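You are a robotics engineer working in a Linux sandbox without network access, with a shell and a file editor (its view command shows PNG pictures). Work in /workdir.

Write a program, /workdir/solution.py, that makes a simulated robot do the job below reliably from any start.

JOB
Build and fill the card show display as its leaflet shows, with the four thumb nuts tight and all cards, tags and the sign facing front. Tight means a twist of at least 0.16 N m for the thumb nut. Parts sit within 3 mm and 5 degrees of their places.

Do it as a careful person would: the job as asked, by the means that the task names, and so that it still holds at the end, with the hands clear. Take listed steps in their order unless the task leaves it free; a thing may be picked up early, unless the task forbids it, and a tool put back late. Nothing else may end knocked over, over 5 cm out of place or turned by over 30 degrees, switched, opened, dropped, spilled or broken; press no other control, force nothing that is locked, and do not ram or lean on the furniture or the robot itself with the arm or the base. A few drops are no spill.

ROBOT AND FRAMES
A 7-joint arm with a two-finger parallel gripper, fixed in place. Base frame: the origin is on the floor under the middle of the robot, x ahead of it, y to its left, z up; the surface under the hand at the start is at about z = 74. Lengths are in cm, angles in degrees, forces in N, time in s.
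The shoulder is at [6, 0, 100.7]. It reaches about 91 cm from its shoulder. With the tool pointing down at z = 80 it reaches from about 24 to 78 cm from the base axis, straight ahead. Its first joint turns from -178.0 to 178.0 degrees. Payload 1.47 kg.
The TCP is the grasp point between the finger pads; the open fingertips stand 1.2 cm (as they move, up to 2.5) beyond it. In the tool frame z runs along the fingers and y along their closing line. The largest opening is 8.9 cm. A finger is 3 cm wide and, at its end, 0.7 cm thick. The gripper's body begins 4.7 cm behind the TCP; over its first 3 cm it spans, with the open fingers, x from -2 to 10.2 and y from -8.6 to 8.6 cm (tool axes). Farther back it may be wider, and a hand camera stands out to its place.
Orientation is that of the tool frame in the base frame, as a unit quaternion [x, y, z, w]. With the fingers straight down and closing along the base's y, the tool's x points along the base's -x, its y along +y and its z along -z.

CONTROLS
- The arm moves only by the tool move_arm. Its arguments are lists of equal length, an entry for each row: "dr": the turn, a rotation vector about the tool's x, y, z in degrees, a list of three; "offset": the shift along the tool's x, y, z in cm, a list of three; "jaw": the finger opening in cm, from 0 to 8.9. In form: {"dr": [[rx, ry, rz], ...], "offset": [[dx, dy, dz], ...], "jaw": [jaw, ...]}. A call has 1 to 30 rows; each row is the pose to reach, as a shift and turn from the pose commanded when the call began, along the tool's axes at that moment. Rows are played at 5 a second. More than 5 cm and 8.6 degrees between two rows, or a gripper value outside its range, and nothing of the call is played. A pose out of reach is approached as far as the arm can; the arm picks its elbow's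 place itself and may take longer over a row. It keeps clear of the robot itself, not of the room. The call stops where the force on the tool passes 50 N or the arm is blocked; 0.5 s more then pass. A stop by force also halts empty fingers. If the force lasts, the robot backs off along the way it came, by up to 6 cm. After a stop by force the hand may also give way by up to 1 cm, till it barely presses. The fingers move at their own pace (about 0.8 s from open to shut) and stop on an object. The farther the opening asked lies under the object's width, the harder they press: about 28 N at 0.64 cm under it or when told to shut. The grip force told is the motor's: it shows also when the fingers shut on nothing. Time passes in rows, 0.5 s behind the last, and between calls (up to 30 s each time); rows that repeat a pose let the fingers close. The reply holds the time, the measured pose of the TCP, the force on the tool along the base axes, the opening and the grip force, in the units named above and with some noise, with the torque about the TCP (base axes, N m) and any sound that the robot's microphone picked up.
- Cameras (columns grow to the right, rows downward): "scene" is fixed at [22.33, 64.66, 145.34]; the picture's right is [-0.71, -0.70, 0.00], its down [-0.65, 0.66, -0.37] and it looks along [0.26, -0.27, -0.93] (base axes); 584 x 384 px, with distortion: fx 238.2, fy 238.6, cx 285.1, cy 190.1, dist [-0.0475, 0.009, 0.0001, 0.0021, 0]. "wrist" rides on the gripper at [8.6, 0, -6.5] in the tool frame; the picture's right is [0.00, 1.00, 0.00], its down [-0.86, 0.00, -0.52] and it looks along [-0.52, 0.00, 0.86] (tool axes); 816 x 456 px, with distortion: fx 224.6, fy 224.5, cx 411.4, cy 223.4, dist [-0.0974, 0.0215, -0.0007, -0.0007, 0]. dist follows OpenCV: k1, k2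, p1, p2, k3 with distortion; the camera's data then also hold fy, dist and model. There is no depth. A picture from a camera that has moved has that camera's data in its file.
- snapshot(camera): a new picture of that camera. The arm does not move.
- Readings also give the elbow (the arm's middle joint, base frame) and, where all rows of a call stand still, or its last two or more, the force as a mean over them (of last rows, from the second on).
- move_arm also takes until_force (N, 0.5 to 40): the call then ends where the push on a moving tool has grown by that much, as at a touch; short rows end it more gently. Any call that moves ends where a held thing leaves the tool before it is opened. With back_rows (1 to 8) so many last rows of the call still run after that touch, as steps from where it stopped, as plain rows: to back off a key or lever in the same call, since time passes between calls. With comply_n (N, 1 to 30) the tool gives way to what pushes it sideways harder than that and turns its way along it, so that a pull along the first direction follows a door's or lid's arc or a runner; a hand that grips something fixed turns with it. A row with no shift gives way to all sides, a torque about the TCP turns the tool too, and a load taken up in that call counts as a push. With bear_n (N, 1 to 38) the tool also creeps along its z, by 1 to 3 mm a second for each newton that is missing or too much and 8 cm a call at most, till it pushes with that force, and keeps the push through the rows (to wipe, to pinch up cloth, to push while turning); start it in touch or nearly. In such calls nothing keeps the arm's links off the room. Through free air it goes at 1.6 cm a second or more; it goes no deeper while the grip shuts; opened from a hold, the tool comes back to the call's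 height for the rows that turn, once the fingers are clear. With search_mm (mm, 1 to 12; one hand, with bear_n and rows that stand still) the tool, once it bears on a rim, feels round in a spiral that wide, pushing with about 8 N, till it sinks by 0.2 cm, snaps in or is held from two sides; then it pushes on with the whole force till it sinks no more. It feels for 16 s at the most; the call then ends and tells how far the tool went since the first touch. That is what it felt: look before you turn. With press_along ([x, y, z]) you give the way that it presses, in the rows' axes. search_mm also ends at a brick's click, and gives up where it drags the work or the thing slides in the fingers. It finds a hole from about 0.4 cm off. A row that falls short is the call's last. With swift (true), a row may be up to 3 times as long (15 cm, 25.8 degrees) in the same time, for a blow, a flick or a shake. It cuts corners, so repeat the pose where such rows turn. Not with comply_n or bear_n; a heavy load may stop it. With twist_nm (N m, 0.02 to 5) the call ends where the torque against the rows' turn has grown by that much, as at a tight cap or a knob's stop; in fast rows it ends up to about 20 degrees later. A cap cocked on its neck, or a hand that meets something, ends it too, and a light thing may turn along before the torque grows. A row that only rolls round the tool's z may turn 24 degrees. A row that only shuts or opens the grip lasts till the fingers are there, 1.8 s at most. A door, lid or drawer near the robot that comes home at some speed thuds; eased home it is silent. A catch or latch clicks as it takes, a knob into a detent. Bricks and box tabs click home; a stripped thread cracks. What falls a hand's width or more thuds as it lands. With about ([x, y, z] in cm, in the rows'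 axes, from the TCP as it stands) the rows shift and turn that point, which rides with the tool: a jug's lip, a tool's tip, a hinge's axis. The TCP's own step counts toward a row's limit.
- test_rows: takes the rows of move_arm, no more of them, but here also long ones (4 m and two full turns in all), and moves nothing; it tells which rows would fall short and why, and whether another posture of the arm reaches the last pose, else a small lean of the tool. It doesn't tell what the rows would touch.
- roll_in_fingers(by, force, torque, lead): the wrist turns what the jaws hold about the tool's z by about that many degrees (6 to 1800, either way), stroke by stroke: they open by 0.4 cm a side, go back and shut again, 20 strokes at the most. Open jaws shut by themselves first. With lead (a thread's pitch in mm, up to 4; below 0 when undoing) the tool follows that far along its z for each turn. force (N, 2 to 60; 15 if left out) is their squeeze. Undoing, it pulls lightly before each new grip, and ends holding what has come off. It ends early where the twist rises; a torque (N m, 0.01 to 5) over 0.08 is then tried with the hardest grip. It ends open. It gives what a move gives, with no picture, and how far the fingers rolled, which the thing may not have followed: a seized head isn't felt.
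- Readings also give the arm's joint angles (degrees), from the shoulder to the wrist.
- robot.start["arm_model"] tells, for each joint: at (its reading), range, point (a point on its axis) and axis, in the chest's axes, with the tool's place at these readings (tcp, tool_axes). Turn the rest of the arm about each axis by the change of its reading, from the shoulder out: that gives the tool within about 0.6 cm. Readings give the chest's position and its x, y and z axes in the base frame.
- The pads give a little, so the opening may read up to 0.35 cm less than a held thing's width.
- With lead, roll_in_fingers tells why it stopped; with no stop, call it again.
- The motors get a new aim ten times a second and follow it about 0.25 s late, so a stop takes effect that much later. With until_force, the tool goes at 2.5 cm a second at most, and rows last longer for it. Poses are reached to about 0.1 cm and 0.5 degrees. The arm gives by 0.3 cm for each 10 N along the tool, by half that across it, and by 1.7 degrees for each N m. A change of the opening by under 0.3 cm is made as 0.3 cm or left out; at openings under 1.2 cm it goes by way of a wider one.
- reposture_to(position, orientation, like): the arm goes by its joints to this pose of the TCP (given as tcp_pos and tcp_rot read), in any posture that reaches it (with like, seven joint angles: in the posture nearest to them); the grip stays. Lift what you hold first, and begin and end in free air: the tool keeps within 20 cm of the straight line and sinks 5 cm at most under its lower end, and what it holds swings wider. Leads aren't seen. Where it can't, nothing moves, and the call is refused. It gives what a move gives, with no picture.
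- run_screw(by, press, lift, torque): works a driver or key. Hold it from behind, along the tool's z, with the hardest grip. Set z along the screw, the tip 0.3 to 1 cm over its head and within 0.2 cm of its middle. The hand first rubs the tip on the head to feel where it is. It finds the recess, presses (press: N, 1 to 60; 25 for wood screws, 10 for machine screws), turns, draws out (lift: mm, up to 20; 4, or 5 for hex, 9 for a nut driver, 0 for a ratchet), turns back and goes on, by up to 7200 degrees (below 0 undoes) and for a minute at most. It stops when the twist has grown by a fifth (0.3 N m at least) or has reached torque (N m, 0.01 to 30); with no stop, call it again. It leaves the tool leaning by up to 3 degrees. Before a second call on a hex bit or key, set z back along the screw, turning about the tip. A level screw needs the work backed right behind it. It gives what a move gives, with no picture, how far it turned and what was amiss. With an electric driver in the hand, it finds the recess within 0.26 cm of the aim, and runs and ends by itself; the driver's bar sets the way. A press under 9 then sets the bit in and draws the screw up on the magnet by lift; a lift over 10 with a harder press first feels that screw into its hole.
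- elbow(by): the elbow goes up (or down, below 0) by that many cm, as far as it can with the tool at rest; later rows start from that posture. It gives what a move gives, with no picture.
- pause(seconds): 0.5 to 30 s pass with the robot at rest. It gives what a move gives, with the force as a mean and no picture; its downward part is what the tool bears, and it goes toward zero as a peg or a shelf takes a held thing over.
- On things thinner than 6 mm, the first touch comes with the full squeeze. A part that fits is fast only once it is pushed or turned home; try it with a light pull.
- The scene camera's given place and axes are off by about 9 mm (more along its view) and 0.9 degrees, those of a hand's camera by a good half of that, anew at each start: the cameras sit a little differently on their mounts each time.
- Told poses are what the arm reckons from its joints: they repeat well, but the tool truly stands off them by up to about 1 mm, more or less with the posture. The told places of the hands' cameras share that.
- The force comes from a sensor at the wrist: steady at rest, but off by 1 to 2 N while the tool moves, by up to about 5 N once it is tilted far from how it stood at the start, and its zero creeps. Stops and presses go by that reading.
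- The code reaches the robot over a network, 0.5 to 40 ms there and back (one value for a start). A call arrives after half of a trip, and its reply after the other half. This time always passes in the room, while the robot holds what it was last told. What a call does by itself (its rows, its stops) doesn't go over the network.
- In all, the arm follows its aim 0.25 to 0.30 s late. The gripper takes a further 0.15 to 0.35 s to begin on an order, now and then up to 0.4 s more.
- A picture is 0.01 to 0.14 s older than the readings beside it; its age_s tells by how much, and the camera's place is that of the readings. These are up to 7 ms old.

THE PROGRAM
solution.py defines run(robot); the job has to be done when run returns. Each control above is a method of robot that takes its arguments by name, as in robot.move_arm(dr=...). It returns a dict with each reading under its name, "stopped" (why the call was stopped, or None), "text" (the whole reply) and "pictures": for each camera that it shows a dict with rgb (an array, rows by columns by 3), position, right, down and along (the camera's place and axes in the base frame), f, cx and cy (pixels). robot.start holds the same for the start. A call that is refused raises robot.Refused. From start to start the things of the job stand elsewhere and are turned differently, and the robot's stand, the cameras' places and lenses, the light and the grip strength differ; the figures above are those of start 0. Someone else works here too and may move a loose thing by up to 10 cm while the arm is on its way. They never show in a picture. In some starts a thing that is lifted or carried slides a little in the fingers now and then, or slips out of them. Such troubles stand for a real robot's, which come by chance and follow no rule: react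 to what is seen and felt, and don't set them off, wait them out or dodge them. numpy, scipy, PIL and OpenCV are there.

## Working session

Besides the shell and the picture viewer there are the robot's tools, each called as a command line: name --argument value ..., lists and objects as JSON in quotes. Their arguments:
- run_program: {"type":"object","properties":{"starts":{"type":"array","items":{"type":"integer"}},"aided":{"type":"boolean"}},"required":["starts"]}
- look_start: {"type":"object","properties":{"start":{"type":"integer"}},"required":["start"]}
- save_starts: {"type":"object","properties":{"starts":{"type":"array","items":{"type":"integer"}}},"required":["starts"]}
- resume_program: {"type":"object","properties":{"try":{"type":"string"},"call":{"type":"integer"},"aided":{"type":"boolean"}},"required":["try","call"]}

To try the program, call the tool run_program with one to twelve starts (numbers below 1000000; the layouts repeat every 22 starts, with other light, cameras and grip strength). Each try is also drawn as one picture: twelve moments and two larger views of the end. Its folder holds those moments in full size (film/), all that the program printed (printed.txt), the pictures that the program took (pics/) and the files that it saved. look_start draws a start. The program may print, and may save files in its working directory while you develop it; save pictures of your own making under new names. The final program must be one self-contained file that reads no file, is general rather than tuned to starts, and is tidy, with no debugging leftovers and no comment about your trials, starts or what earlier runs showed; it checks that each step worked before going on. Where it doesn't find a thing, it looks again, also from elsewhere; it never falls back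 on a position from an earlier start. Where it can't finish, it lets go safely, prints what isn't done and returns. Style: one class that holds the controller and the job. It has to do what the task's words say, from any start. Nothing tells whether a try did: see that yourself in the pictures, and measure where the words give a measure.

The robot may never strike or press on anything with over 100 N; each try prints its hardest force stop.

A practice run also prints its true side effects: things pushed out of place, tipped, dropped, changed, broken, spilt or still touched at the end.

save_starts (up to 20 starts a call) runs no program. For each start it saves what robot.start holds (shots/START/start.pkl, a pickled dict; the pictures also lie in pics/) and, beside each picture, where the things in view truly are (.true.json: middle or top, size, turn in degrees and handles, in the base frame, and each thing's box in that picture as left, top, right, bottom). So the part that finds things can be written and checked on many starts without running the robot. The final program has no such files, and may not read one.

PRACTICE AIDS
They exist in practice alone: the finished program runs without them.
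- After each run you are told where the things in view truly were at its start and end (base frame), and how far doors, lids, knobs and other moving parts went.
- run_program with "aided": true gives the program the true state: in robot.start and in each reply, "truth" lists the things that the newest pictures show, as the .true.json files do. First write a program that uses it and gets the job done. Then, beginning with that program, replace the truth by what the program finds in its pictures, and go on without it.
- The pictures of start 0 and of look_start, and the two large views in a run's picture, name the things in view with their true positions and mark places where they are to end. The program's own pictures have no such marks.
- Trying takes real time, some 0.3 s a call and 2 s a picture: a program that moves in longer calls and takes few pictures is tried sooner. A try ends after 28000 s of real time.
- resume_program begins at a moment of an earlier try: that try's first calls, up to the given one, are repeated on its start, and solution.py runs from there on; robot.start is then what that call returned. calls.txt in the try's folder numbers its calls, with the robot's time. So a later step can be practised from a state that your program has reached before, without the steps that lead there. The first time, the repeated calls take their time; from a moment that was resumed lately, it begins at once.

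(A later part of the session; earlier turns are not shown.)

View /workdir/view/scenes0.png

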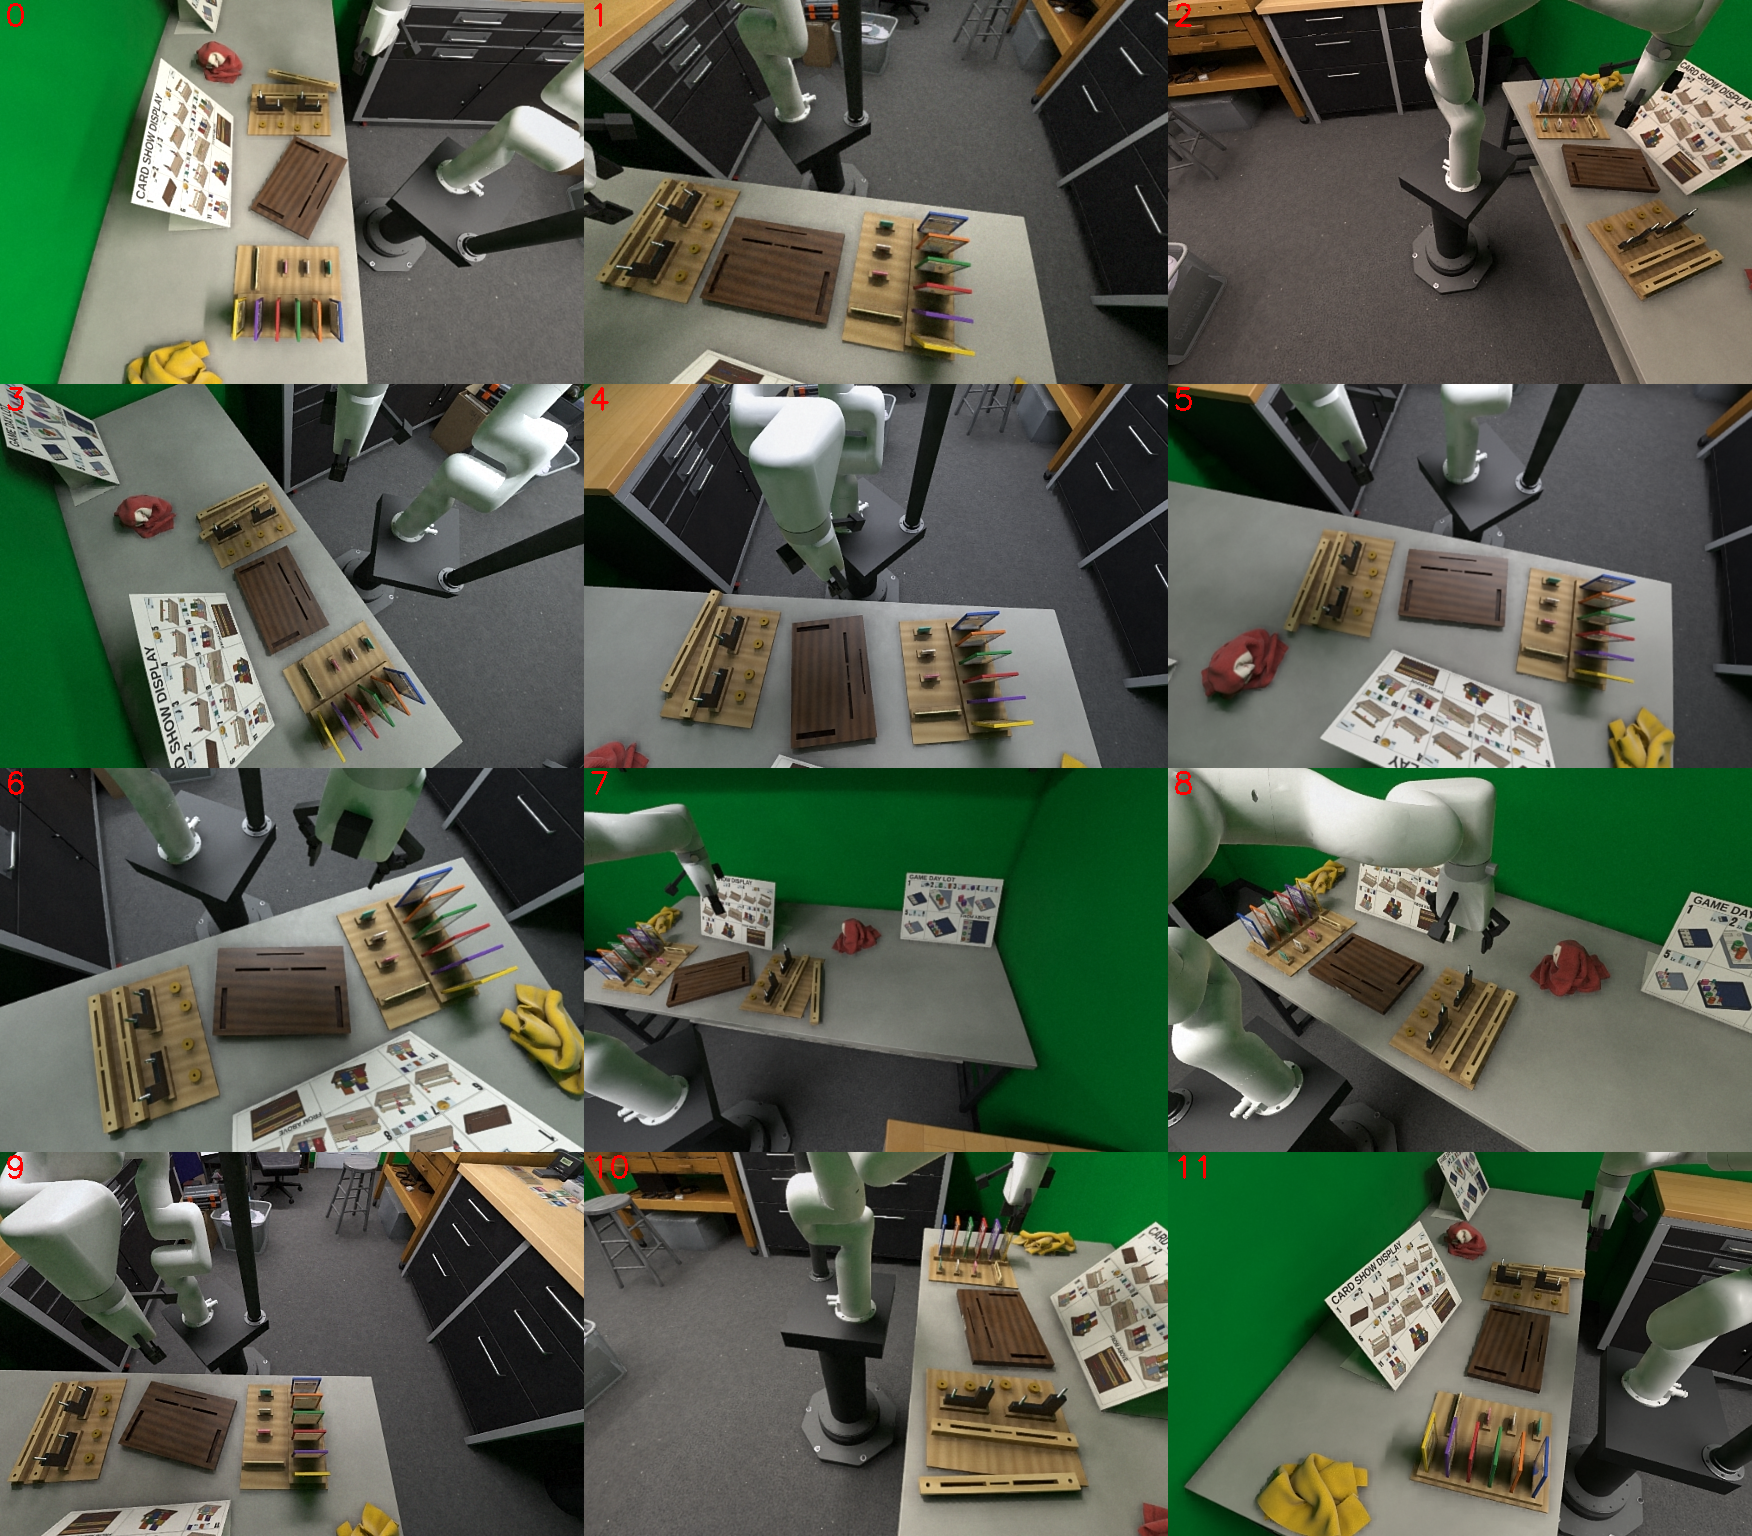

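View /workdir/view/scenes1.png

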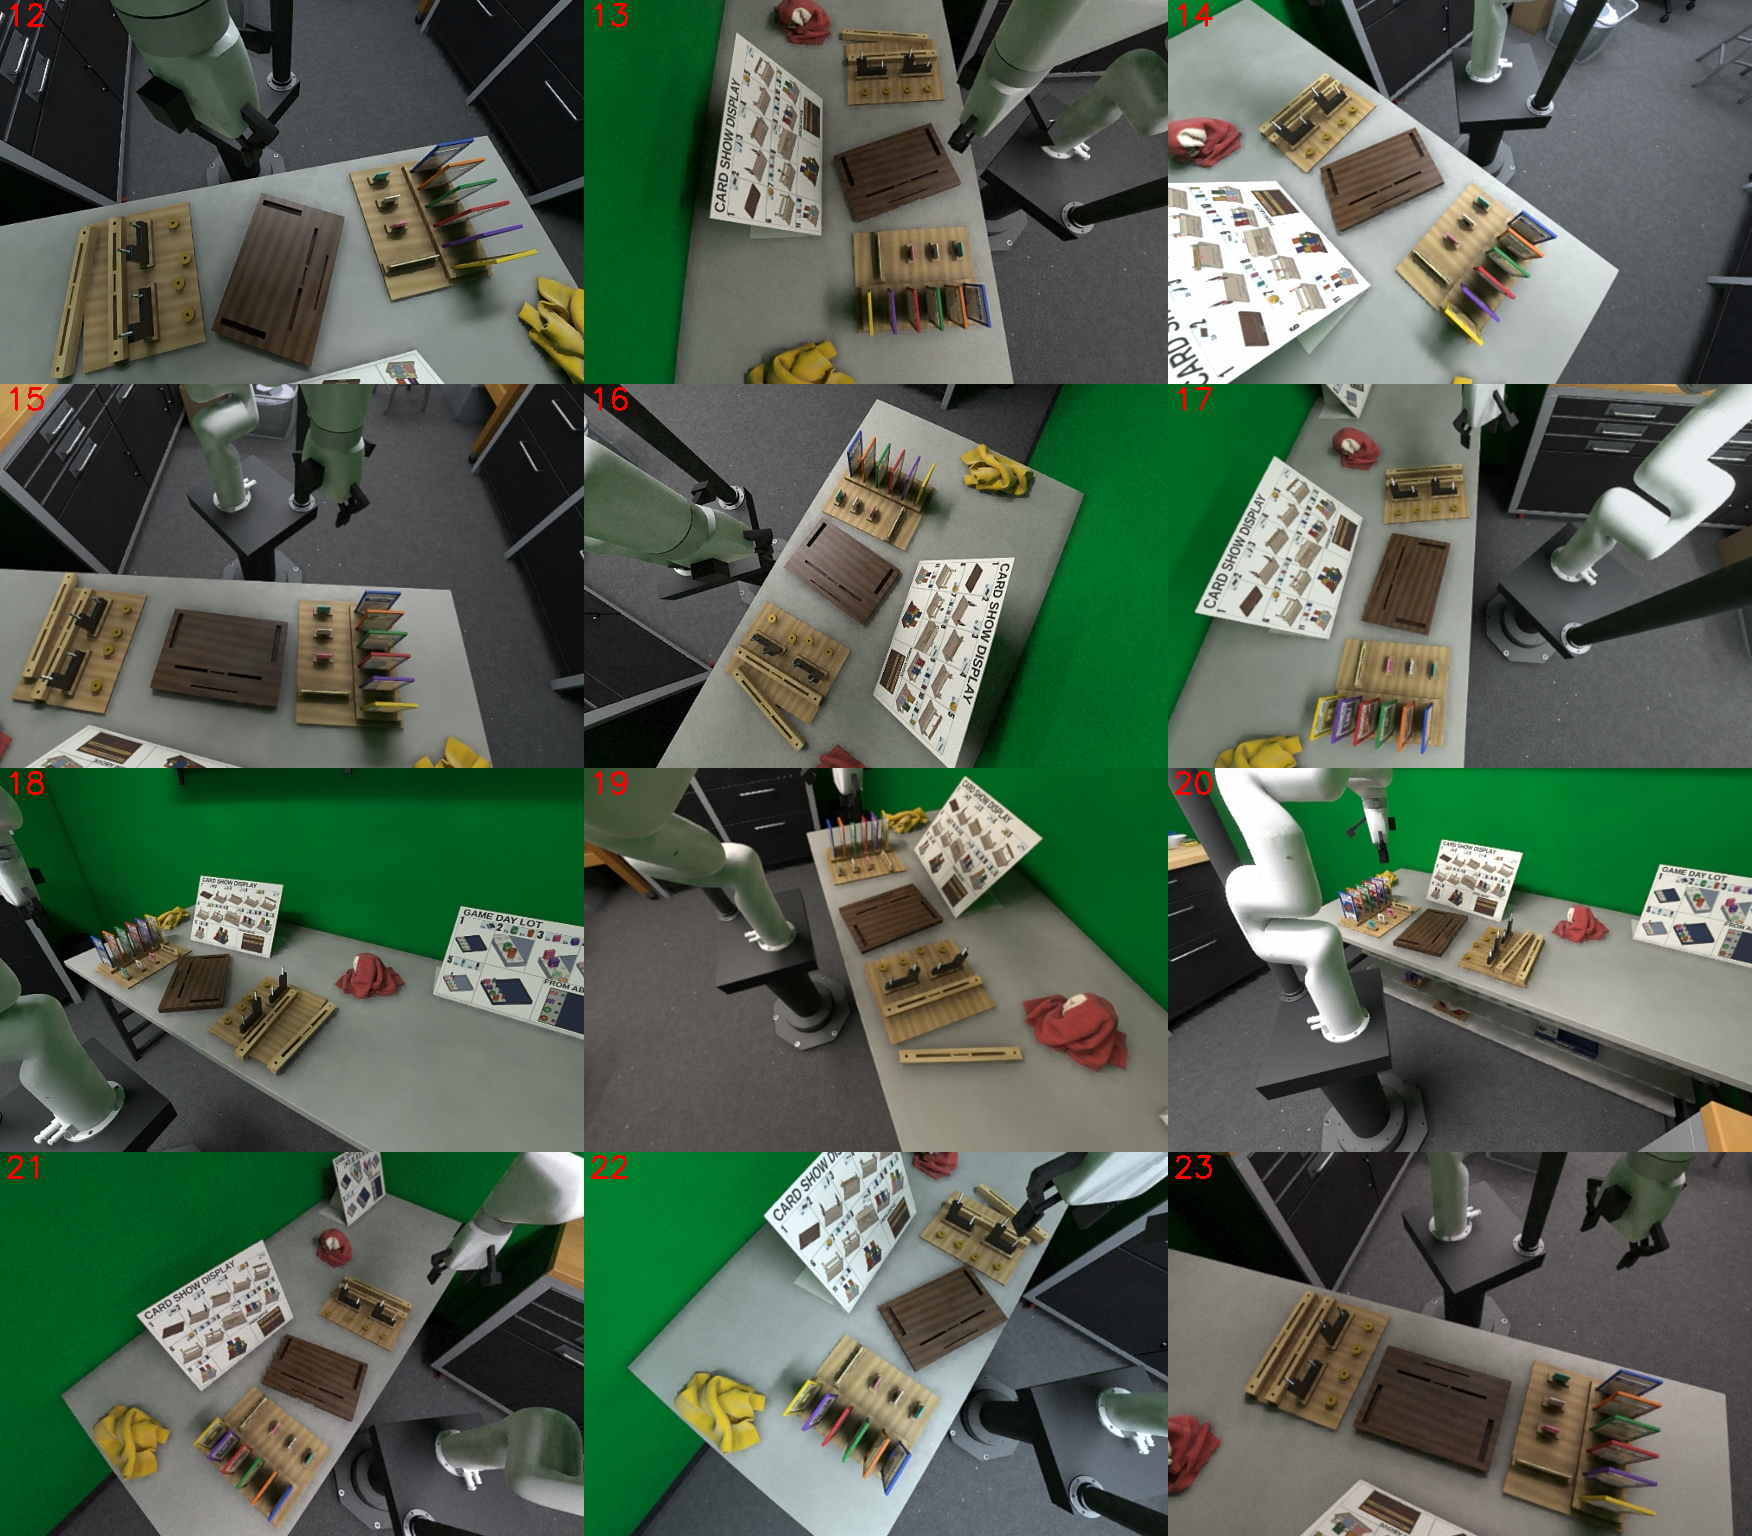

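```bash
cd /workdir; cat > dev/overview2.py <<'E'
import pickle, json, numpy as np
for s in range(24):
    th={}
    for c in ('scene','wrist'):
        for t in json.load(open(f'shots/{s}/pics/000_{c}.true.json'))['things']:
            th[(t['name'],tuple(t['centre']))]=t
    L=list(th.values())
    g=lambda n:[t for t in L if t['name']==n]
    f=lambda t:'(%.1f %.1f %.1f y%d t%d)'%(*t['centre'],t['yaw'],t['tilt'])
    print(s,'P',*map(f,g('display plinth')),'R',*map(f,g('slotted rail')),'S',*map(f,g('stepped side')),'N',*map(f,g('thumb nut')))
    print('     ', *[n[:3]+f(t) for n in('blue card slab','yellow card slab','teal price tag','display sign') for t in g(n)], len(L))
E
python3 dev/overview2.py
```

```text
0 P (40.2 39.7 75.1 y-72 t0) R (68.0 17.6 76.0 y45 t0) (71.0 7.6 75.8 y27 t7) S (58.7 17.0 80.3 y-45 t0) (68.6 26.9 80.3 y-45 t0) N (52.0 19.4 75.6 y135 t0)
      blu(8.0 61.3 81.7 y-45 t0) yel(24.3 77.6 81.7 y-45 t0) tea(16.5 52.8 77.0 y-45 t0) dis(30.5 67.1 76.4 y-45 t0) 16
1 P (34.4 45.8 75.1 y-46 t0) R (55.9 18.8 76.0 y43 t0) (59.7 14.7 76.0 y43 t0) S (46.6 18.4 80.3 y-47 t0) (56.8 28.0 80.3 y-47 t0) N (39.9 21.1 75.6 y133 t0)
      blu(-1.3 63.0 81.7 y-47 t0) yel(15.4 78.8 81.7 y-47 t0) tea(7.0 54.3 77.0 y-47 t0) dis(21.4 68.2 76.4 y-47 t0) 16
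2 P (45.8 35.6 75.1 y-149 t0) R (69.5 10.6 76.0 y56 t0) (74.2 7.5 76.0 y56 t0) S (60.5 8.3 80.3 y-34 t0) (68.4 19.9 80.3 y-34 t0) N (53.5 9.5 75.6 y146 t0)
      blu(10.1 51.9 81.7 y-54 t0) yel(28.7 65.6 81.7 y-54 t0) tea(17.3 42.3 77.0 y-54 t0) dis(33.2 54.3 76.4 y-54 t0) 16
3 P (45.5 36.4 75.1 y-50 t0) R (68.3 11.9 76.0 y-131 t0) (71.0 5.6 76.0 y43 t0) S (57.9 9.4 80.3 y-47 t0) (68.2 18.9 80.3 y-47 t0) N (51.3 12.1 75.6 y133 t0)
      blu(7.7 53.1 81.7 y-47 t0) yel(24.5 68.9 81.7 y-47 t0) tea(16.0 44.4 77.0 y-47 t0) dis(30.4 58.2 76.4 y-47 t0) 16
4 P (42.4 37.9 75.1 y-125 t0) R (64.5 12.5 76.0 y43 t0) (65.1 4.9 76.0 y-144 t0) S (55.2 12.3 80.3 y-47 t0) (65.5 21.8 80.3 y-47 t0) N (47.7 14.1 75.6 y-136 t0)
      blu(6.9 53.5 81.7 y-39 t0) yel(21.4 71.4 81.7 y-39 t0) tea(16.3 46.0 77.0 y-39 t0) dis(28.7 61.7 76.4 y-39 t0) 16
5 P (30.3 34.4 75.1 y-38 t0) R (60.0 12.1 76.0 y48 t0) (66.3 10.7 76.0 y44 t0) S (50.8 11.1 80.3 y-42 t0) (60.2 21.4 80.3 y-42 t0) N (46.3 13.1 75.6 y-158 t0)
      blu(-2.7 56.8 81.7 y-45 t0) yel(13.4 73.1 81.7 y-45 t0) tea(5.8 48.3 77.0 y-45 t0) dis(19.7 62.7 76.4 y-45 t0) 16
6 P (31.0 45.0 75.1 y-64 t0) R (57.4 21.1 76.0 y45 t0) (61.3 17.2 76.0 y45 t0) S (48.1 20.5 80.3 y-45 t0) (58.0 30.4 80.3 y-45 t0) N (41.4 23.0 75.6 y135 t0)
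      blu(-2.6 64.8 81.7 y-45 t0) yel(13.6 81.1 81.7 y-45 t0) tea(5.9 56.4 77.0 y-45 t0) dis(19.9 70.6 76.4 y-45 t0) 16
7 P (26.9 40.8 75.1 y166 t0) R (53.8 17.6 76.0 y45 t0) (58.5 8.7 75.8 y-120 t8) S (44.5 17.0 80.3 y-45 t0) (54.4 26.9 80.3 y-45 t0) N (37.8 19.4 75.6 y135 t0)
      blu(-6.2 61.3 81.7 y-45 t0) yel(10.1 77.6 81.7 y-45 t0) tea(2.3 52.8 77.0 y-45 t0) dis(16.3 67.1 76.4 y-45 t0) 16
8 P (44.5 5.6 75.1 y-89 t0) R (44.0 -31.9 76.0 y2 t0) (44.1 -37.5 76.0 y2 t0) S (36.8 -25.9 80.3 y-88 t0) (50.8 -25.5 80.3 y-88 t0) N (33.6 -19.5 75.6 y92 t0)
      blu(34.0 42.7 81.7 y-90 t0) yel(57.0 42.7 81.7 y-90 t0) tea(34.0 30.7 77.0 y-90 t0) dis(54.0 30.9 76.4 y-90 t0) 16
9 P (33.3 32.5 75.1 y-57 t0) R (61.3 8.0 76.0 y50 t0) (65.6 4.4 76.0 y50 t0) S (52.1 6.6 80.3 y-40 t0) (61.0 17.3 80.3 y-40 t0) N (46.6 9.7 75.6 y164 t0)
      blu(-0.2 52.7 81.7 y-45 t0) yel(15.9 69.1 81.7 y-45 t0) tea(8.3 44.3 77.0 y-45 t0) dis(22.2 58.7 76.4 y-45 t0) 16
10 P (48.3 -0.5 75.1 y-84 t0) R (43.9 -35.5 76.0 y2 t0) (41.9 -45.3 75.7 y10 t10) S (36.7 -29.6 80.3 y-88 t0) (50.7 -29.1 80.3 y-88 t0) N (31.8 -25.1 75.6 y-123 t0)
      blu(31.2 37.4 81.7 y-90 t0) yel(54.2 37.5 81.7 y-90 t0) tea(31.3 25.4 77.0 y-90 t0) dis(51.2 25.7 76.4 y-90 t0) 16
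11 P (44.1 -3.2 75.1 y-88 t0) R (45.0 -38.4 76.0 y4 t0) (39.5 -44.2 76.0 y9 t0) S (37.6 -32.8 80.3 y-86 t0) (51.5 -31.8 80.3 y-86 t0) N (34.1 -26.6 75.6 y94 t0)
      blu(31.5 35.2 81.7 y-85 t0) yel(54.4 37.3 81.7 y-85 t0) tea(32.6 23.3 77.0 y-85 t0) dis(52.5 25.3 76.4 y-85 t0) 16
12 P (35.0 47.2 75.1 y-164 t0) R (56.3 20.0 76.0 y47 t0) (63.1 14.4 75.9 y37 t11) S (47.1 19.0 80.3 y-43 t0) (56.6 29.3 80.3 y-43 t0) N (40.3 21.2 75.6 y137 t0)
      blu(-3.7 63.7 81.7 y-45 t0) yel(12.7 79.8 81.7 y-45 t0) tea(4.7 55.1 77.0 y-45 t0) dis(18.8 69.3 76.4 y-45 t0) 16
13 P (35.3 39.4 75.1 y-118 t0) R (60.9 10.5 76.0 y45 t0) (68.6 5.3 75.8 y-146 t10) S (51.6 9.9 80.3 y-45 t0) (61.5 19.8 80.3 y-45 t0) N (44.9 12.4 75.6 y135 t0)
      blu(0.9 54.2 81.7 y-45 t0) yel(17.2 70.5 81.7 y-45 t0) tea(9.4 45.7 77.0 y-45 t0) dis(23.4 60.0 76.4 y-45 t0) 16
14 P (40.2 38.6 75.1 y-158 t0) R (65.1 13.7 76.0 y49 t0) (69.3 10.0 76.0 y49 t0) S (55.9 12.4 80.3 y-41 t0) (65.0 23.0 80.3 y-41 t0) N (50.1 14.7 75.6 y-117 t0)
      blu(4.5 57.8 81.7 y-45 t0) yel(20.7 74.0 81.7 y-45 t0) tea(12.9 49.3 77.0 y-45 t0) dis(26.9 63.6 76.4 y-45 t0) 16
15 P (39.1 40.7 75.1 y131 t0) R (67.2 11.3 76.0 y42 t0) (68.1 4.0 76.0 y-133 t0) S (57.9 11.3 80.3 y-48 t0) (68.4 20.6 80.3 y-48 t0) N (51.3 14.1 75.6 y132 t0)
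      blu(4.5 57.8 81.7 y-45 t0) yel(20.7 74.0 81.7 y-45 t0) tea(12.9 49.3 77.0 y-45 t0) dis(26.9 63.6 76.4 y-45 t0) 16
16 P (24.6 46.3 75.1 y38 t0) R (49.0 20.3 76.0 y44 t0) (56.9 15.2 75.8 y27 t8) S (39.7 19.8 80.3 y-46 t0) (49.7 29.5 80.3 y-46 t0) N (33.0 22.3 75.6 y134 t0)
      blu(-6.7 60.3 81.7 y-44 t0) yel(9.3 76.9 81.7 y-44 t0) tea(1.9 52.0 77.0 y-44 t0) dis(15.7 66.5 76.4 y-44 t0) 16
17 P (34.9 42.8 75.1 y128 t0) R (62.0 15.3 76.0 y54 t0) (66.6 12.0 76.0 y54 t0) S (53.0 13.2 80.3 y-36 t0) (61.2 24.6 80.3 y-36 t0) N (45.9 14.6 75.6 y144 t0)
      blu(0.9 61.3 81.7 y-45 t0) yel(17.2 77.6 81.7 y-45 t0) tea(9.4 52.8 77.0 y-45 t0) dis(23.4 67.1 76.4 y-45 t0) 16
18 P (50.4 13.9 75.1 y-143 t0) R (46.7 -19.9 76.0 y0 t0) (47.7 -30.8 75.8 y-8 t13) S (43.1 -15.8 80.3 y-91 t0) (57.1 -16.0 80.3 y-91 t0) N (40.2 -9.3 75.6 y89 t0)
      blu(37.3 51.0 81.7 y-89 t0) yel(60.3 51.2 81.7 y-89 t0) tea(37.4 39.0 77.0 y-89 t0) dis(57.4 39.4 76.4 y-89 t0) 16
19 P (44.3 -4.0 75.1 y-173 t0) R (45.1 -35.4 76.0 y1 t0) (44.6 -50.7 75.1 y163 t0) S (38.0 -29.4 80.3 y-89 t0) (52.0 -29.1 80.3 y-89 t0) N (34.9 -22.9 75.6 y91 t0)
      blu(33.6 36.2 81.7 y-91 t0) yel(56.6 35.7 81.7 y-91 t0) tea(33.4 24.2 77.0 y-91 t0) dis(53.4 24.0 76.4 y-91 t0) 16
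20 P (39.6 38.8 75.1 y51 t0) R (65.1 15.1 76.0 y-142 t0) (68.4 10.1 76.0 y45 t0) S (55.2 13.4 80.3 y-45 t0) (65.1 23.3 80.3 y-45 t0) N (46.7 16.8 75.6 y166 t0)
      blu(6.9 55.5 81.7 y-46 t0) yel(23.4 71.5 81.7 y-46 t0) tea(15.3 46.9 77.0 y-46 t0) dis(29.5 61.0 76.4 y-46 t0) 16
21 P (33.6 36.9 75.1 y-119 t0) R (61.6 10.4 76.0 y51 t0) (66.0 6.9 76.0 y51 t0) S (52.5 8.8 80.3 y-39 t0) (61.3 19.7 80.3 y-39 t0) N (45.5 10.6 75.6 y141 t0)
      blu(0.1 51.2 81.7 y-44 t0) yel(16.2 67.7 81.7 y-44 t0) tea(8.7 42.8 77.0 y-44 t0) dis(22.5 57.3 76.4 y-44 t0) 16
22 P (40.2 39.7 75.1 y-72 t0) R (68.0 17.6 76.0 y45 t0) (71.0 7.6 75.8 y27 t7) S (58.7 17.0 80.3 y-45 t0) (68.6 26.9 80.3 y-45 t0) N (52.0 19.4 75.6 y135 t0)
      blu(8.0 61.3 81.7 y-45 t0) yel(24.3 77.6 81.7 y-45 t0) tea(16.5 52.8 77.0 y-45 t0) dis(30.5 67.1 76.4 y-45 t0) 16
23 P (34.4 45.8 75.1 y-46 t0) R (55.9 18.8 76.0 y43 t0) (59.7 14.7 76.0 y43 t0) S (46.6 18.4 80.3 y-47 t0) (56.8 28.0 80.3 y-47 t0) N (39.9 21.1 75.6 y133 t0)
      blu(-1.3 63.0 81.7 y-47 t0) yel(15.4 78.8 81.7 y-47 t0) tea(7.0 54.3 77.0 y-47 t0) dis(21.4 68.2 76.4 y-47 t0) 16
```

```bash
cd /workdir; cat > dev/cam.py <<'E'
import numpy as np, cv2, pickle, json
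class Cam:
    def __init__(s,p):
        s.p=np.array(p['position'],float); R=np.array([p['right'],p['down'],p['along']],float)
        u,_,vt=np.linalg.svd(R); s.R=u@vt
        s.K=np.array([[p['f'],0,p['cx']],[0,p.get('fy',p['f']),p['cy']],[0,0,1.]]); s.d=np.array(p.get('dist',[0]*5),float); s.rgb=p.get('rgb')
    def proj(s,P):
        P=np.asarray(P,float); q=(P.reshape(-1,3)-s.p)@s.R.T
        x,y=q[:,0]/q[:,2],q[:,1]/q[:,2]; r2=x*x+y*y; k1,k2,p1,p2,k3=s.d
        g=1+k1*r2+k2*r2*r2+k3*r2**3
        u=x*g+2*p1*x*y+p2*(r2+2*x*x); v=y*g+p1*(r2+2*y*y)+2*p2*x*y
        return np.stack([u*s.K[0,0]+s.K[0,2],v*s.K[1,1]+s.K[1,2]],-1).reshape(P.shape[:-1]+(2,))
    def ray(s,uv):
        uv=np.asarray(uv,float); n=cv2.undistortPointsIter(uv.reshape(-1,1,2),s.K,s.d,None,None,(3,50,1e-9)).reshape(-1,2)
        d=np.c_[n,np.ones(len(n))]@s.R
        return d.reshape(uv.shape[:-1]+(3,))
    def onz(s,uv,z):
        d=s.ray(uv); return s.p+d*((z-s.p[2])/d[...,2])[...,None]
E
python3 -c "
import sys; sys.path.insert(0,'dev')
from cam import *
st=pickle.load(open('shots/0/start.pkl','rb')); c=Cam(st['pictures']['scene'])
print(c.onz([[232,116],[231,226],[165,231]],74))
for z in (95,100,105,110): print(z,c.onz([[163,58],[129,205]],z))
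"

```

```text
[[77.63109345 37.09965989 74.        ]
 [46.04043507 64.27738173 74.        ]
 [59.26059783 79.76883309 74.        ]]
95 [[93.59122218 45.78191281 95.        ]
 [59.29308443 77.8686891  95.        ]]
100 [[ 86.51323031  47.65697113 100.        ]
 [ 55.62174113  76.55674143 100.        ]]
105 [[ 79.43523843  49.53202946 105.        ]
 [ 51.95039782  75.24479377 105.        ]]
110 [[ 72.35724656  51.40708778 110.        ]
 [ 48.27905451  73.9328461  110.        ]]
```

```bash
cd /workdir; cat > dev/base.py <<'E'
import numpy as np, cv2, pickle, time
from scipy.spatial.transform import Rotation as Rot
class Base:
    def __init__(s,robot):
        s.r=robot; s.last=robot.start; s.jaw=8.9; s.n=0
    def pose(s):
        return np.array(s.last['tcp_pos'],float), Rot.from_quat(s.last['tcp_rot']).as_matrix()
    def down(s,yaw,tilt=0):
        # yaw: heading the camera looks to
        return (Rot.from_euler('z',yaw,degrees=True)*Rot.from_euler('y',-tilt,degrees=True)).as_matrix()@np.diag([-1.,1,-1])
    def go(s,p,R,jaw=None,step=4.0,**kw):
        if jaw is not None: s.jaw=jaw
        while True:
            p0,R0=s.pose()
            d=R0.T@(np.array(p,float)-p0); w=Rot.from_matrix(R0.T@R).as_rotvec(degrees=True)
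            n=int(max(1,np.ceil(np.linalg.norm(d)/step),np.ceil(np.linalg.norm(w)/8)))
            m=min(n,28)
            f=[(i+1)/n for i in range(m)]; f+=[f[-1]]
            s.last=s.r.move_arm(dr=[(w*a).tolist() for a in f],offset=[(d*a).tolist() for a in f],jaw=[s.jaw]*len(f),**kw)
            if s.last['stopped']: print('stopped',s.last['stopped']); break
            if m==n: break
        return s.last
    def snap(s,name,cam='wrist'):
        r=s.r.snapshot(camera=cam)
        pickle.dump({k:v for k,v in r.items()},open(f'{name}.pkl','wb'))
        return r
E
cat dev/base.py > solution.py; cat >> solution.py <<'E'
def run(robot):
    b=Base(robot)
    print([a for a in dir(robot) if not a.startswith('_')])
    import os; print(os.getcwd())
    n=np.array([0.652,0.758,0]); t=np.array([0.758,-0.652,0]); yaw=49.3
    c=np.array([61.8,50.7,74]); up=np.array([0,0,1.])*np.cos(np.radians(25))+n*np.sin(np.radians(25)); nn=np.cross(up,t)
    R=b.down(yaw,34)
    b.go([45,25,108],b.down(yaw))
    print(b.last['text']); print(b.last.keys(), b.last['pictures'].keys())
    k=0
    for a,h,d in [(0,17,24),(-12,22,17),(0,22,17),(12,22,17),(12,12,17),(0,12,17),(-12,12,17)]:
        cam=c+a*t+h*up-d*nn
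        b.go(cam-R@np.array([8.6,0,-6.5]),R)
        r=b.snap(f'leaf{k}'); k+=1
        print(b.last['text'])
    print(r['text']); print(r.get('truth'))
E
```

```text
(no output)
```

run_program --starts '[0]' --aided true

```text
start 0: the program ran to its end; ended at 11 s after 15 calls; force stops 0; side effects: none; picture: runs/004_start0/film.png
truly, at the start (base frame, cm): display plinth middle [40.2, 39.7, 75.1], turned -72.0 degrees; slotted rail middle [68.0, 17.6, 76.0], turned 45.0 degrees; slotted rail middle [71.0, 7.6, 75.8], turned 27.0 degrees; stepped side middle [58.7, 17.0, 80.3], turned -45.0 degrees; stepped side middle [68.6, 26.9, 80.3], turned -45.0 degrees; red card slab middle [17.7, 71.1, 81.7], turned -45.0 degrees; blue card slab middle [8.0, 61.3, 81.7], turned -45.0 degrees; yellow card slab middle [24.3, 77.6, 81.7], turned -45.0 degrees; green card slab middle [14.5, 67.8, 81.7], turned -45.0 degrees; purple card slab middle [21.0, 74.3, 81.7], turned -45.0 degrees; orange card slab middle [11.2, 64.6, 81.7], turned -45.0 degrees; white price tag middle [20.7, 57.1, 77.0], turned -45.0 degrees; pink price tag middle [25.0, 61.3, 77.0], turned -45.0 degrees; teal price tag middle [16.5, 52.8, 77.0], turned -45.0 degrees; display sign middle [30.5, 67.1, 76.4], turned -45.0 degrees; thumb nut middle [52.0, 19.4, 75.6], turned 135.0 degrees
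truly, at the end (base frame, cm): display plinth middle [40.2, 39.7, 75.1], turned -72.0 degrees; slotted rail middle [68.0, 17.6, 76.0], turned 45.0 degrees; slotted rail middle [71.0, 7.6, 75.8], turned 27.0 degrees; stepped side middle [58.7, 17.0, 80.3], turned -45.0 degrees; stepped side middle [68.6, 26.9, 80.3], turned -45.0 degrees; red card slab middle [17.7, 71.1, 81.7], turned -45.0 degrees; blue card slab middle [8.0, 61.3, 81.7], turned -45.0 degrees; yellow card slab middle [24.3, 77.6, 81.7], turned -45.0 degrees; green card slab middle [14.5, 67.8, 81.7], turned -45.0 degrees; purple card slab middle [21.0, 74.3, 81.7], turned -45.0 degrees; orange card slab middle [11.2, 64.6, 81.7], turned -45.0 degrees; white price tag middle [20.7, 57.1, 77.0], turned -45.0 degrees; pink price tag middle [25.0, 61.3, 77.0], turned -45.0 degrees; teal price tag middle [16.5, 52.8, 77.0], turned -45.0 degrees; display sign middle [30.5, 67.1, 76.4], turned -45.0 degrees; thumb nut middle [52.0, 19.4, 75.6], turned 135.0 degrees
22, 3.01, 105.91]
out of reach, approached as far as the arm can: row 1 (row 1: joint 1 at its end (1 is at the shoulder); short by 3.2 cm and 0.0 degrees)
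joints allow a turn about the tool's z of: [330.0, -20.0]
chest position: [0.01, -0.01, 100.68]
chest axes: [[1.0, 0.0, 0.0], [0.0, 1.0, 0.0], [0.0, 0.0, 1.0]]
taken
[{'name': 'display plinth', 'centre': [40.2, 39.7, 75.1], 'size': [30.0, 20.0, 2.2], 'yaw': -72.0, 'tilt': 0, 'foot_top_z': [74.0, 76.2]}, {'name': 'slotted rail', 'centre': [68.0, 17.6, 76.0], 'size': [28.4, 2.8, 2.2], 'yaw': 45.0, 'tilt': 0, 'foot_top_z': [74.9, 77.1]}, {'name': 'slotted rail', 'centre': [71.0, 7.6, 75.8], 'size': [28.4, 2.8, 2.2], 'yaw': 27.0, 'tilt': 7, 'foot_top_z': [74.0, 77.7]}, {'name': 'stepped side', 'centre': [58.7, 17.0, 80.3], 'size': [1.2, 9.0, 10.8], 'yaw': -45.0, 'tilt': 0, 'foot_top_z': [74.9, 85.7]}, {'name': 'stepped side', 'centre': [68.6, 26.9, 80.3], 'size': [1.2, 9.0, 10.8], 'yaw': -45.0, 'tilt': 0, 'foot_top_z': [74.9, 85.7]}, {'name': 'red card slab', 'centre': [17.7, 71.1, 81.7], 'size': [8.0, 0.6, 13.6], 'yaw': -45.0, 'tilt': 0, 'foot_top_z': [74.9, 88.5]}, {'name': 'blue card slab', 'centre': [8.0, 61.3, 81.7], 'size': [8.0, 0.6, 13.6], 'yaw': -45.0, 'tilt': 0, 'foot_top_z': [74.9, 88.5]}, {'name': 'yellow card slab', 'centre': [24.3, 77.6, 81.7], 'size': [8.0, 0.6, 13.6], 'yaw': -45.0, 'tilt': 0, 'foot_top_z': [74.9, 88.5]}, {'name': 'green card slab', 'centre': [14.5, 67.8, 81.7], 'size': [8.0, 0.6, 13.6], 'yaw': -45.0, 'tilt': 0, 'foot_top_z': [74.9, 88.5]}, {'name': 'purple card slab', 'centre': [21.0, 74.3, 81.7], 'size': [8.0, 0.6, 13.6], 'yaw': -45.0, 'tilt': 0, 'foot_top_z': [74.9, 88.5]}, {'name': 'orange card slab', 'centre': [11.2, 64.6, 81.7], 'size': [8.0, 0.6, 13.6], 'yaw': -45.0, 'tilt': 0, 'foot_top_z': [74.9, 88.5]}, {'name': 'white price tag', 'centre': [20.7, 57.1, 77.0], 'size': [3.4, 0.3, 4.2], 'yaw': -45.0, 'tilt': 0, 'foot_top_z': [74.9, 79.1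]}, {'name': 'pink price tag', 'centre': [25.0, 61.3, 77.0], 'size': [3.4, 0.3, 4.2], 'yaw': -45.0, 'tilt': 0, 'foot_top_z': [74.9, 79.1]}, {'name': 'teal price tag', 'centre': [16.5, 52.8, 77.0], 'size': [3.4, 0.3, 4.2], 'yaw': -45.0, 'tilt': 0, 'foot_top_z': [74.9, 79.1]}, {'name': 'display sign', 'centre': [30.5, 67.1, 76.4], 'size': [11.0, 0.3, 3.0], 'yaw': -45.0, 'tilt': 0, 'foot_top_z': [74.9, 77.9]}, {'name': 'thumb nut', 'centre': [52.0, 19.4, 75.6], 'size': [2.5, 2.5, 1.5], 'yaw': 135.0, 'tilt': 0, 'foot_top_z': [74.9, 76.4]}]
```

```bash
cd /workdir; ls -R runs/004_start0; cut -c1-250 runs/004_start0/printed.txt | head -120; cat runs/004_start0/calls.txt | cut -c1-200
```

```text
runs/004_start0:
calls.txt
film
film.png
leaf0.pkl
leaf1.pkl
leaf2.pkl
leaf3.pkl
leaf4.pkl
leaf5.pkl
leaf6.pkl
pics
printed.txt
solution.py

runs/004_start0/film:
00_0s.png
01_0s.png
02_6s.png
03_6s.png
04_6s.png
05_6s.png
06_11s.png
07_11s.png
08_11s.png
09_11s.png
10_11s.png
11_11s.png

runs/004_start0/pics:
000_scene.json
000_scene.png
000_wrist.json
000_wrist.png
003_wrist.json
003_wrist.png
006_wrist.json
006_wrist.png
008_wrist.json
008_wrist.png
010_wrist.json
010_wrist.png
012_wrist.json
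012_wrist.png
014_wrist.json
014_wrist.png
017_wrist.json
017_wrist.png
['Refused', 'start']
/workdir/runs/004_start0
clock: 2.2
tcp_pos: [45.04, 25.04, 108.0]
tcp_rot: [-0.418, 0.908, 0.002, -0.001]
wrist_force: [0.2, 0.5, 0.0]
moment: [-0.07, 0.02, 0.0]
gripper_width: 8.87
finger_force: 0.1
joint angles: [132.5, -38.7, -72.9, 99.2, -36.6, 93.3, -167.8]
elbow: [21.3, -9.22, 124.5]
joints allow a turn about the tool's z of: [360.0, -20.0]
chest position: [0.01, -0.01, 100.68]
chest axes: [[1.0, 0.0001, 0.0], [-0.0001, 1.0, 0.0], [0.0, 0.0, 1.0]]
dict_keys(['stopped', 'text', 'clock', 'tcp_pos', 'tcp_rot', 'wrist_force', 'moment', 'gripper_width', 'finger_force', 'joint angles', 'elbow', "joints allow a turn about the tool's z of", 'chest position', 'chest axes', 'truth', 'pictures']) dict_ke
clock: 4.7
tcp_pos: [59.36, 47.76, 98.89]
tcp_rot: [-0.399, 0.87, 0.117, 0.265]
wrist_force: [-0.2, 0.3, 0.3]
moment: [-0.02, -0.03, -0.05]
gripper_width: 8.87
finger_force: 0.0
joint angles: [171.0, -52.3, -106.7, 86.8, -65.0, 47.5, -154.5]
elbow: [30.61, 1.2, 117.39]
joints allow a turn about the tool's z of: [330.0, -20.0]
chest position: [0.01, -0.01, 100.68]
chest axes: [[1.0, 0.0, 0.0], [0.0, 1.0, 0.0], [0.0, 0.0, 1.0]]
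clock: 5.7
tcp_pos: [58.41, 51.47, 99.34]
tcp_rot: [-0.399, 0.868, 0.121, 0.269]
wrist_force: [1.0, 1.1, -0.4]
moment: [-0.08, 0.07, -0.02]
gripper_width: 8.87
finger_force: 0.1
joint angles: [175.3, -68.0, -90.9, 80.6, -85.1, 62.5, -149.3]
elbow: [33.5, 3.01, 111.6]
out of reach, approached as far as the arm can: row 2 (row 2: joint 1 at its end (1 is at the shoulder); short by 3.6 cm and 0.0 degrees)
joints allow a turn about the tool's z of: [320.0, -20.0]
chest position: [0.01, -0.01, 100.68]
chest axes: [[1.0, 0.0, 0.0], [0.0, 1.0, 0.0], [0.0, 0.0, 1.0]]
clock: 6.5
tcp_pos: [58.45, 51.43, 99.33]
tcp_rot: [-0.398, 0.868, 0.12, 0.269]
wrist_force: [0.5, 0.5, -0.5]
moment: [-0.01, 0.0, -0.01]
gripper_width: 8.87
finger_force: 0.0
joint angles: [175.2, -67.9, -91.0, 80.6, -85.1, 62.4, -149.3]
elbow: [33.5, 3.01, 111.6]
out of reach, approached as far as the arm can: row 1 (row 1: joint 1 at its end (1 is at the shoulder); short by 3.5 cm and 0.0 degrees)
joints allow a turn about the tool's z of: [320.0, -20.0]
chest position: [0.01, -0.01, 100.68]
chest axes: [[1.0, 0.0, 0.0], [0.0, 1.0, 0.0], [0.0, 0.0, 1.0]]
clock: 7.2
tcp_pos: [59.16, 51.11, 99.49]
tcp_rot: [-0.399, 0.868, 0.121, 0.269]
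wrist_force: [0.1, 0.0, -0.2]
moment: [0.04, -0.03, -0.03]
gripper_width: 8.87
finger_force: 0.0
joint angles: [175.2, -68.2, -91.0, 79.5, -84.7, 62.6, -150.6]
elbow: [33.59, 3.0, 111.52]
out of reach, approached as far as the arm can: row 1 (row 1: joint 1 at its end (1 is at the shoulder); short by 2.5 cm and 0.0 degrees)
joints allow a turn about the tool's z of: [320.0, -20.0]
chest position: [0.01, -0.01, 100.68]
chest axes: [[1.0, 0.0, 0.0], [0.0, 1.0, 0.0], [0.0, 0.0, 1.0]]
clock: 9.0
tcp_pos: [71.11, 43.08, 91.38]
tcp_rot: [-0.396, 0.871, 0.122, 0.265]
wrist_force: [0.2, 0.4, 0.1]
moment: [-0.02, 0.01, -0.02]
gripper_width: 8.87
finger_force: 0.1
joint angles: [172.5, -78.4, -95.1, 67.3, -84.1, 56.5, -167.6]
elbow: [35.19, 1.39, 106.12]
joints allow a turn about the tool's z of: [340.0, 0.0]
chest position: [0.01, -0.01, 100.68]
chest axes: [[1.0, -0.0001, 0.0], [0.0001, 1.0, 0.0], [0.0, 0.0, 1.0]]
clock: 10.3
tcp_pos: [63.37, 49.86, 91.51]
tcp_rot: [-0.398, 0.87, 0.123, 0.264]
wrist_force: [-0.3, 0.8, -0.2]
moment: [-0.04, -0.06, -0.08]
gripper_width: 8.87
finger_force: 0.0
joint angles: [175.3, -79.7, -91.0, 76.1, -93.6, 60.3, -154.2]
elbow: [35.18, 2.89, 105.91]
out of reach, approached as far as the arm can: row 4 (row 4: joint 1 at its end (1 is at the shoulder); short by 1.8 cm and 0.0 degrees)
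joints allow a turn about the tool's z of: [330.0, -20.0]
chest position: [0.01, -0.01, 100.68]
chest axes: [[1.0, 0.0001, 0.0], [-0.0001, 1.0, 0.0], [0.0, 0.0, 1.0]]
clock: 11.1
tcp_pos: [63.25, 49.97, 91.47]
tcp_rot: [-0.398, 0.87, 0.123, 0.264]
wrist_force: [0.2, 0.2, -0.3]
moment: [0.03, -0.01, -0.02]
gripper_width: 8.87
finger_force: 0.1
joint angles: [175.5, -79.6, -91.1, 76.2, -93.6, 60.2, -154.0]
elbow: [35.22, 3.01, 105.91]
out of reach, approached as far as the arm can: row 1 (row 1: joint 1 at its end (1 is at the shoulder); short by 3.2 cm and 0.0 degrees)
joints allow a turn about the tool's z of: [330.0, -20.0]
chest position: [0.01, -0.01, 100.68]
chest axes: [[1.0, 0.0, 0.0], [0.0, 1.0, 0.0], [0.0, 0.0, 1.0]]
taken
[{'name': 'display plinth', 'centre': [40.2, 39.7, 75.1], 'size': [30.0, 20.0, 2.2], 'yaw': -72.0, 'tilt': 0, 'foot_top_z': [74.0, 76.2]}, {'name': 'slotted rail', 'centre': [68.0, 17.6, 76.0], 'size': [28.4, 2.8, 2.2], 'yaw': 45.0, 'tilt': 0, 'foot_
1 2.2 s move_arm
2 4.7 s move_arm
3 4.7 s snapshot
4 5.7 s move_arm
5 5.7 s snapshot
6 6.5 s move_arm
7 6.5 s snapshot
8 7.2 s move_arm
9 7.2 s snapshot
10 9.0 s move_arm
11 9.0 s snapshot
12 10.3 s move_arm
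13 10.3 s snapshot
14 11.1 s move_arm
15 11.1 s snapshot
```

```bash
cd /workdir; cat > dev/leaf.py <<'E'
import sys; sys.path.insert(0,'dev')
from cam import *
import glob
ims=[]
for k in (0,1,4,5):
    p=pickle.load(open(f'runs/004_start0/leaf{k}.pkl','rb'))['pictures']['wrist']
    ims.append(p['rgb'][...,::-1])
cv2.imwrite('view/a.png',np.vstack([np.hstack(ims[:2]),np.hstack(ims[2:])]))
E
python3 dev/leaf.py
```

```text
(no output)
```

View /workdir/view/a.png

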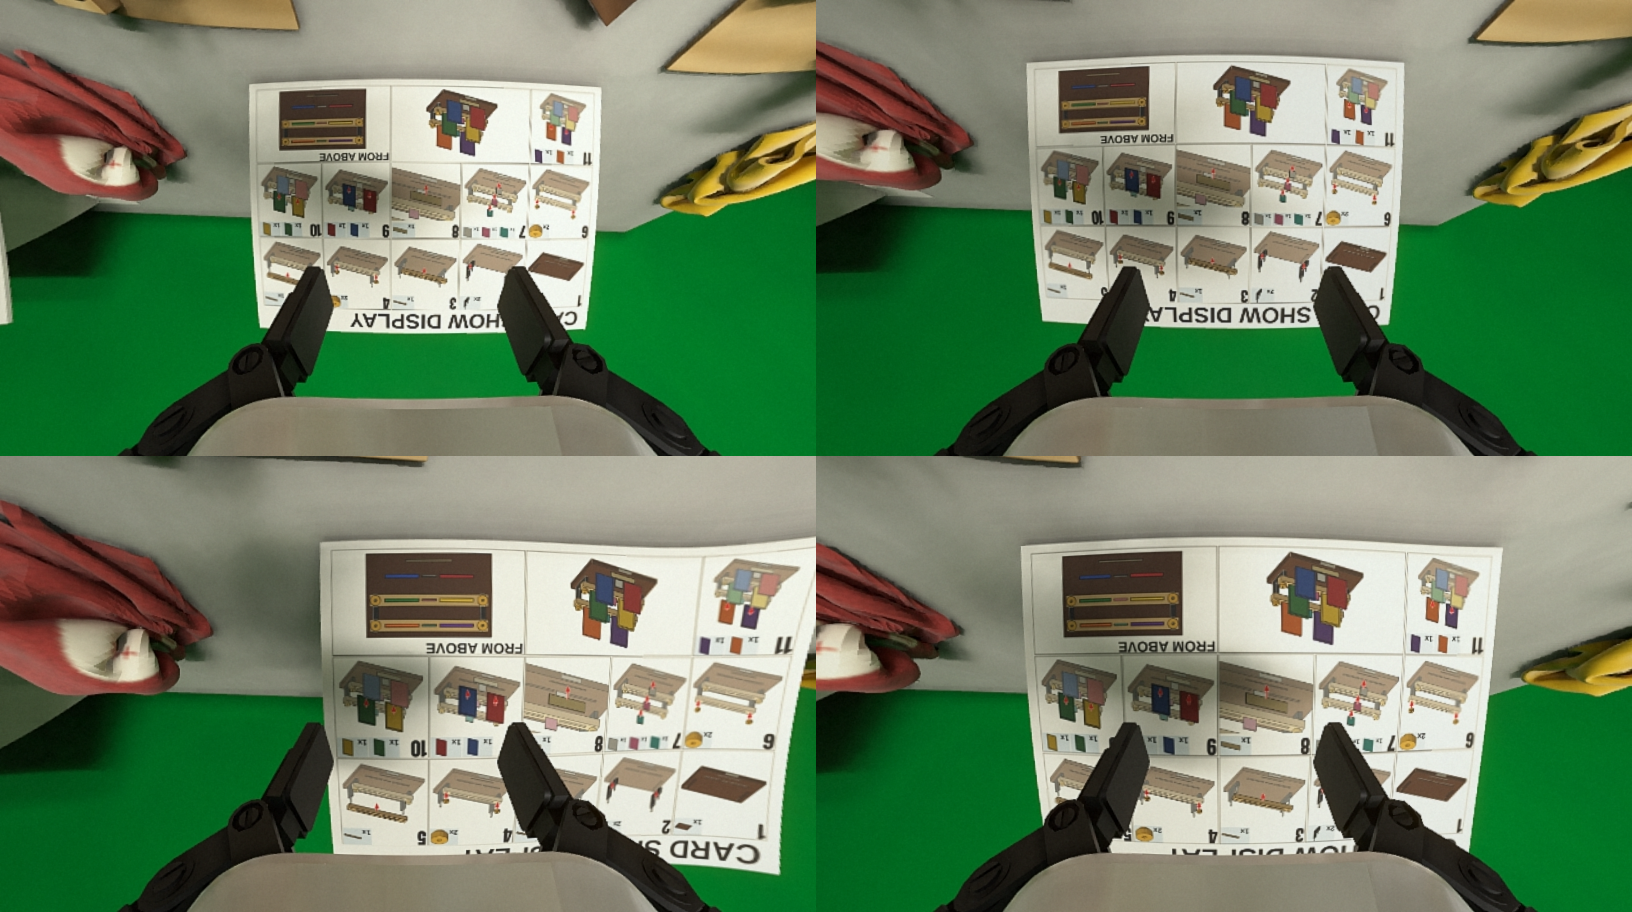

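```bash
cd /workdir; python3 - <<'E'
import pickle,cv2,numpy as np
p=pickle.load(open('runs/004_start0/leaf5.pkl','rb'))['pictures']['wrist']['rgb'][...,::-1]
a=p[80:410,195:700][::-1,::-1]
cv2.imwrite('view/a.png',cv2.resize(a,None,fx=3.5,fy=3.5,interpolation=cv2.INTER_CUBIC))
p=pickle.load(open('runs/004_start0/leaf1.pkl','rb'))['pictures']['wrist']['rgb'][...,::-1]
a=p[50:340,200:600][::-1,::-1]
cv2.imwrite('view/b.png',cv2.resize(a,None,fx=4,fy=4,interpolation=cv2.INTER_CUBIC))
E
```

```text
(no output)
```

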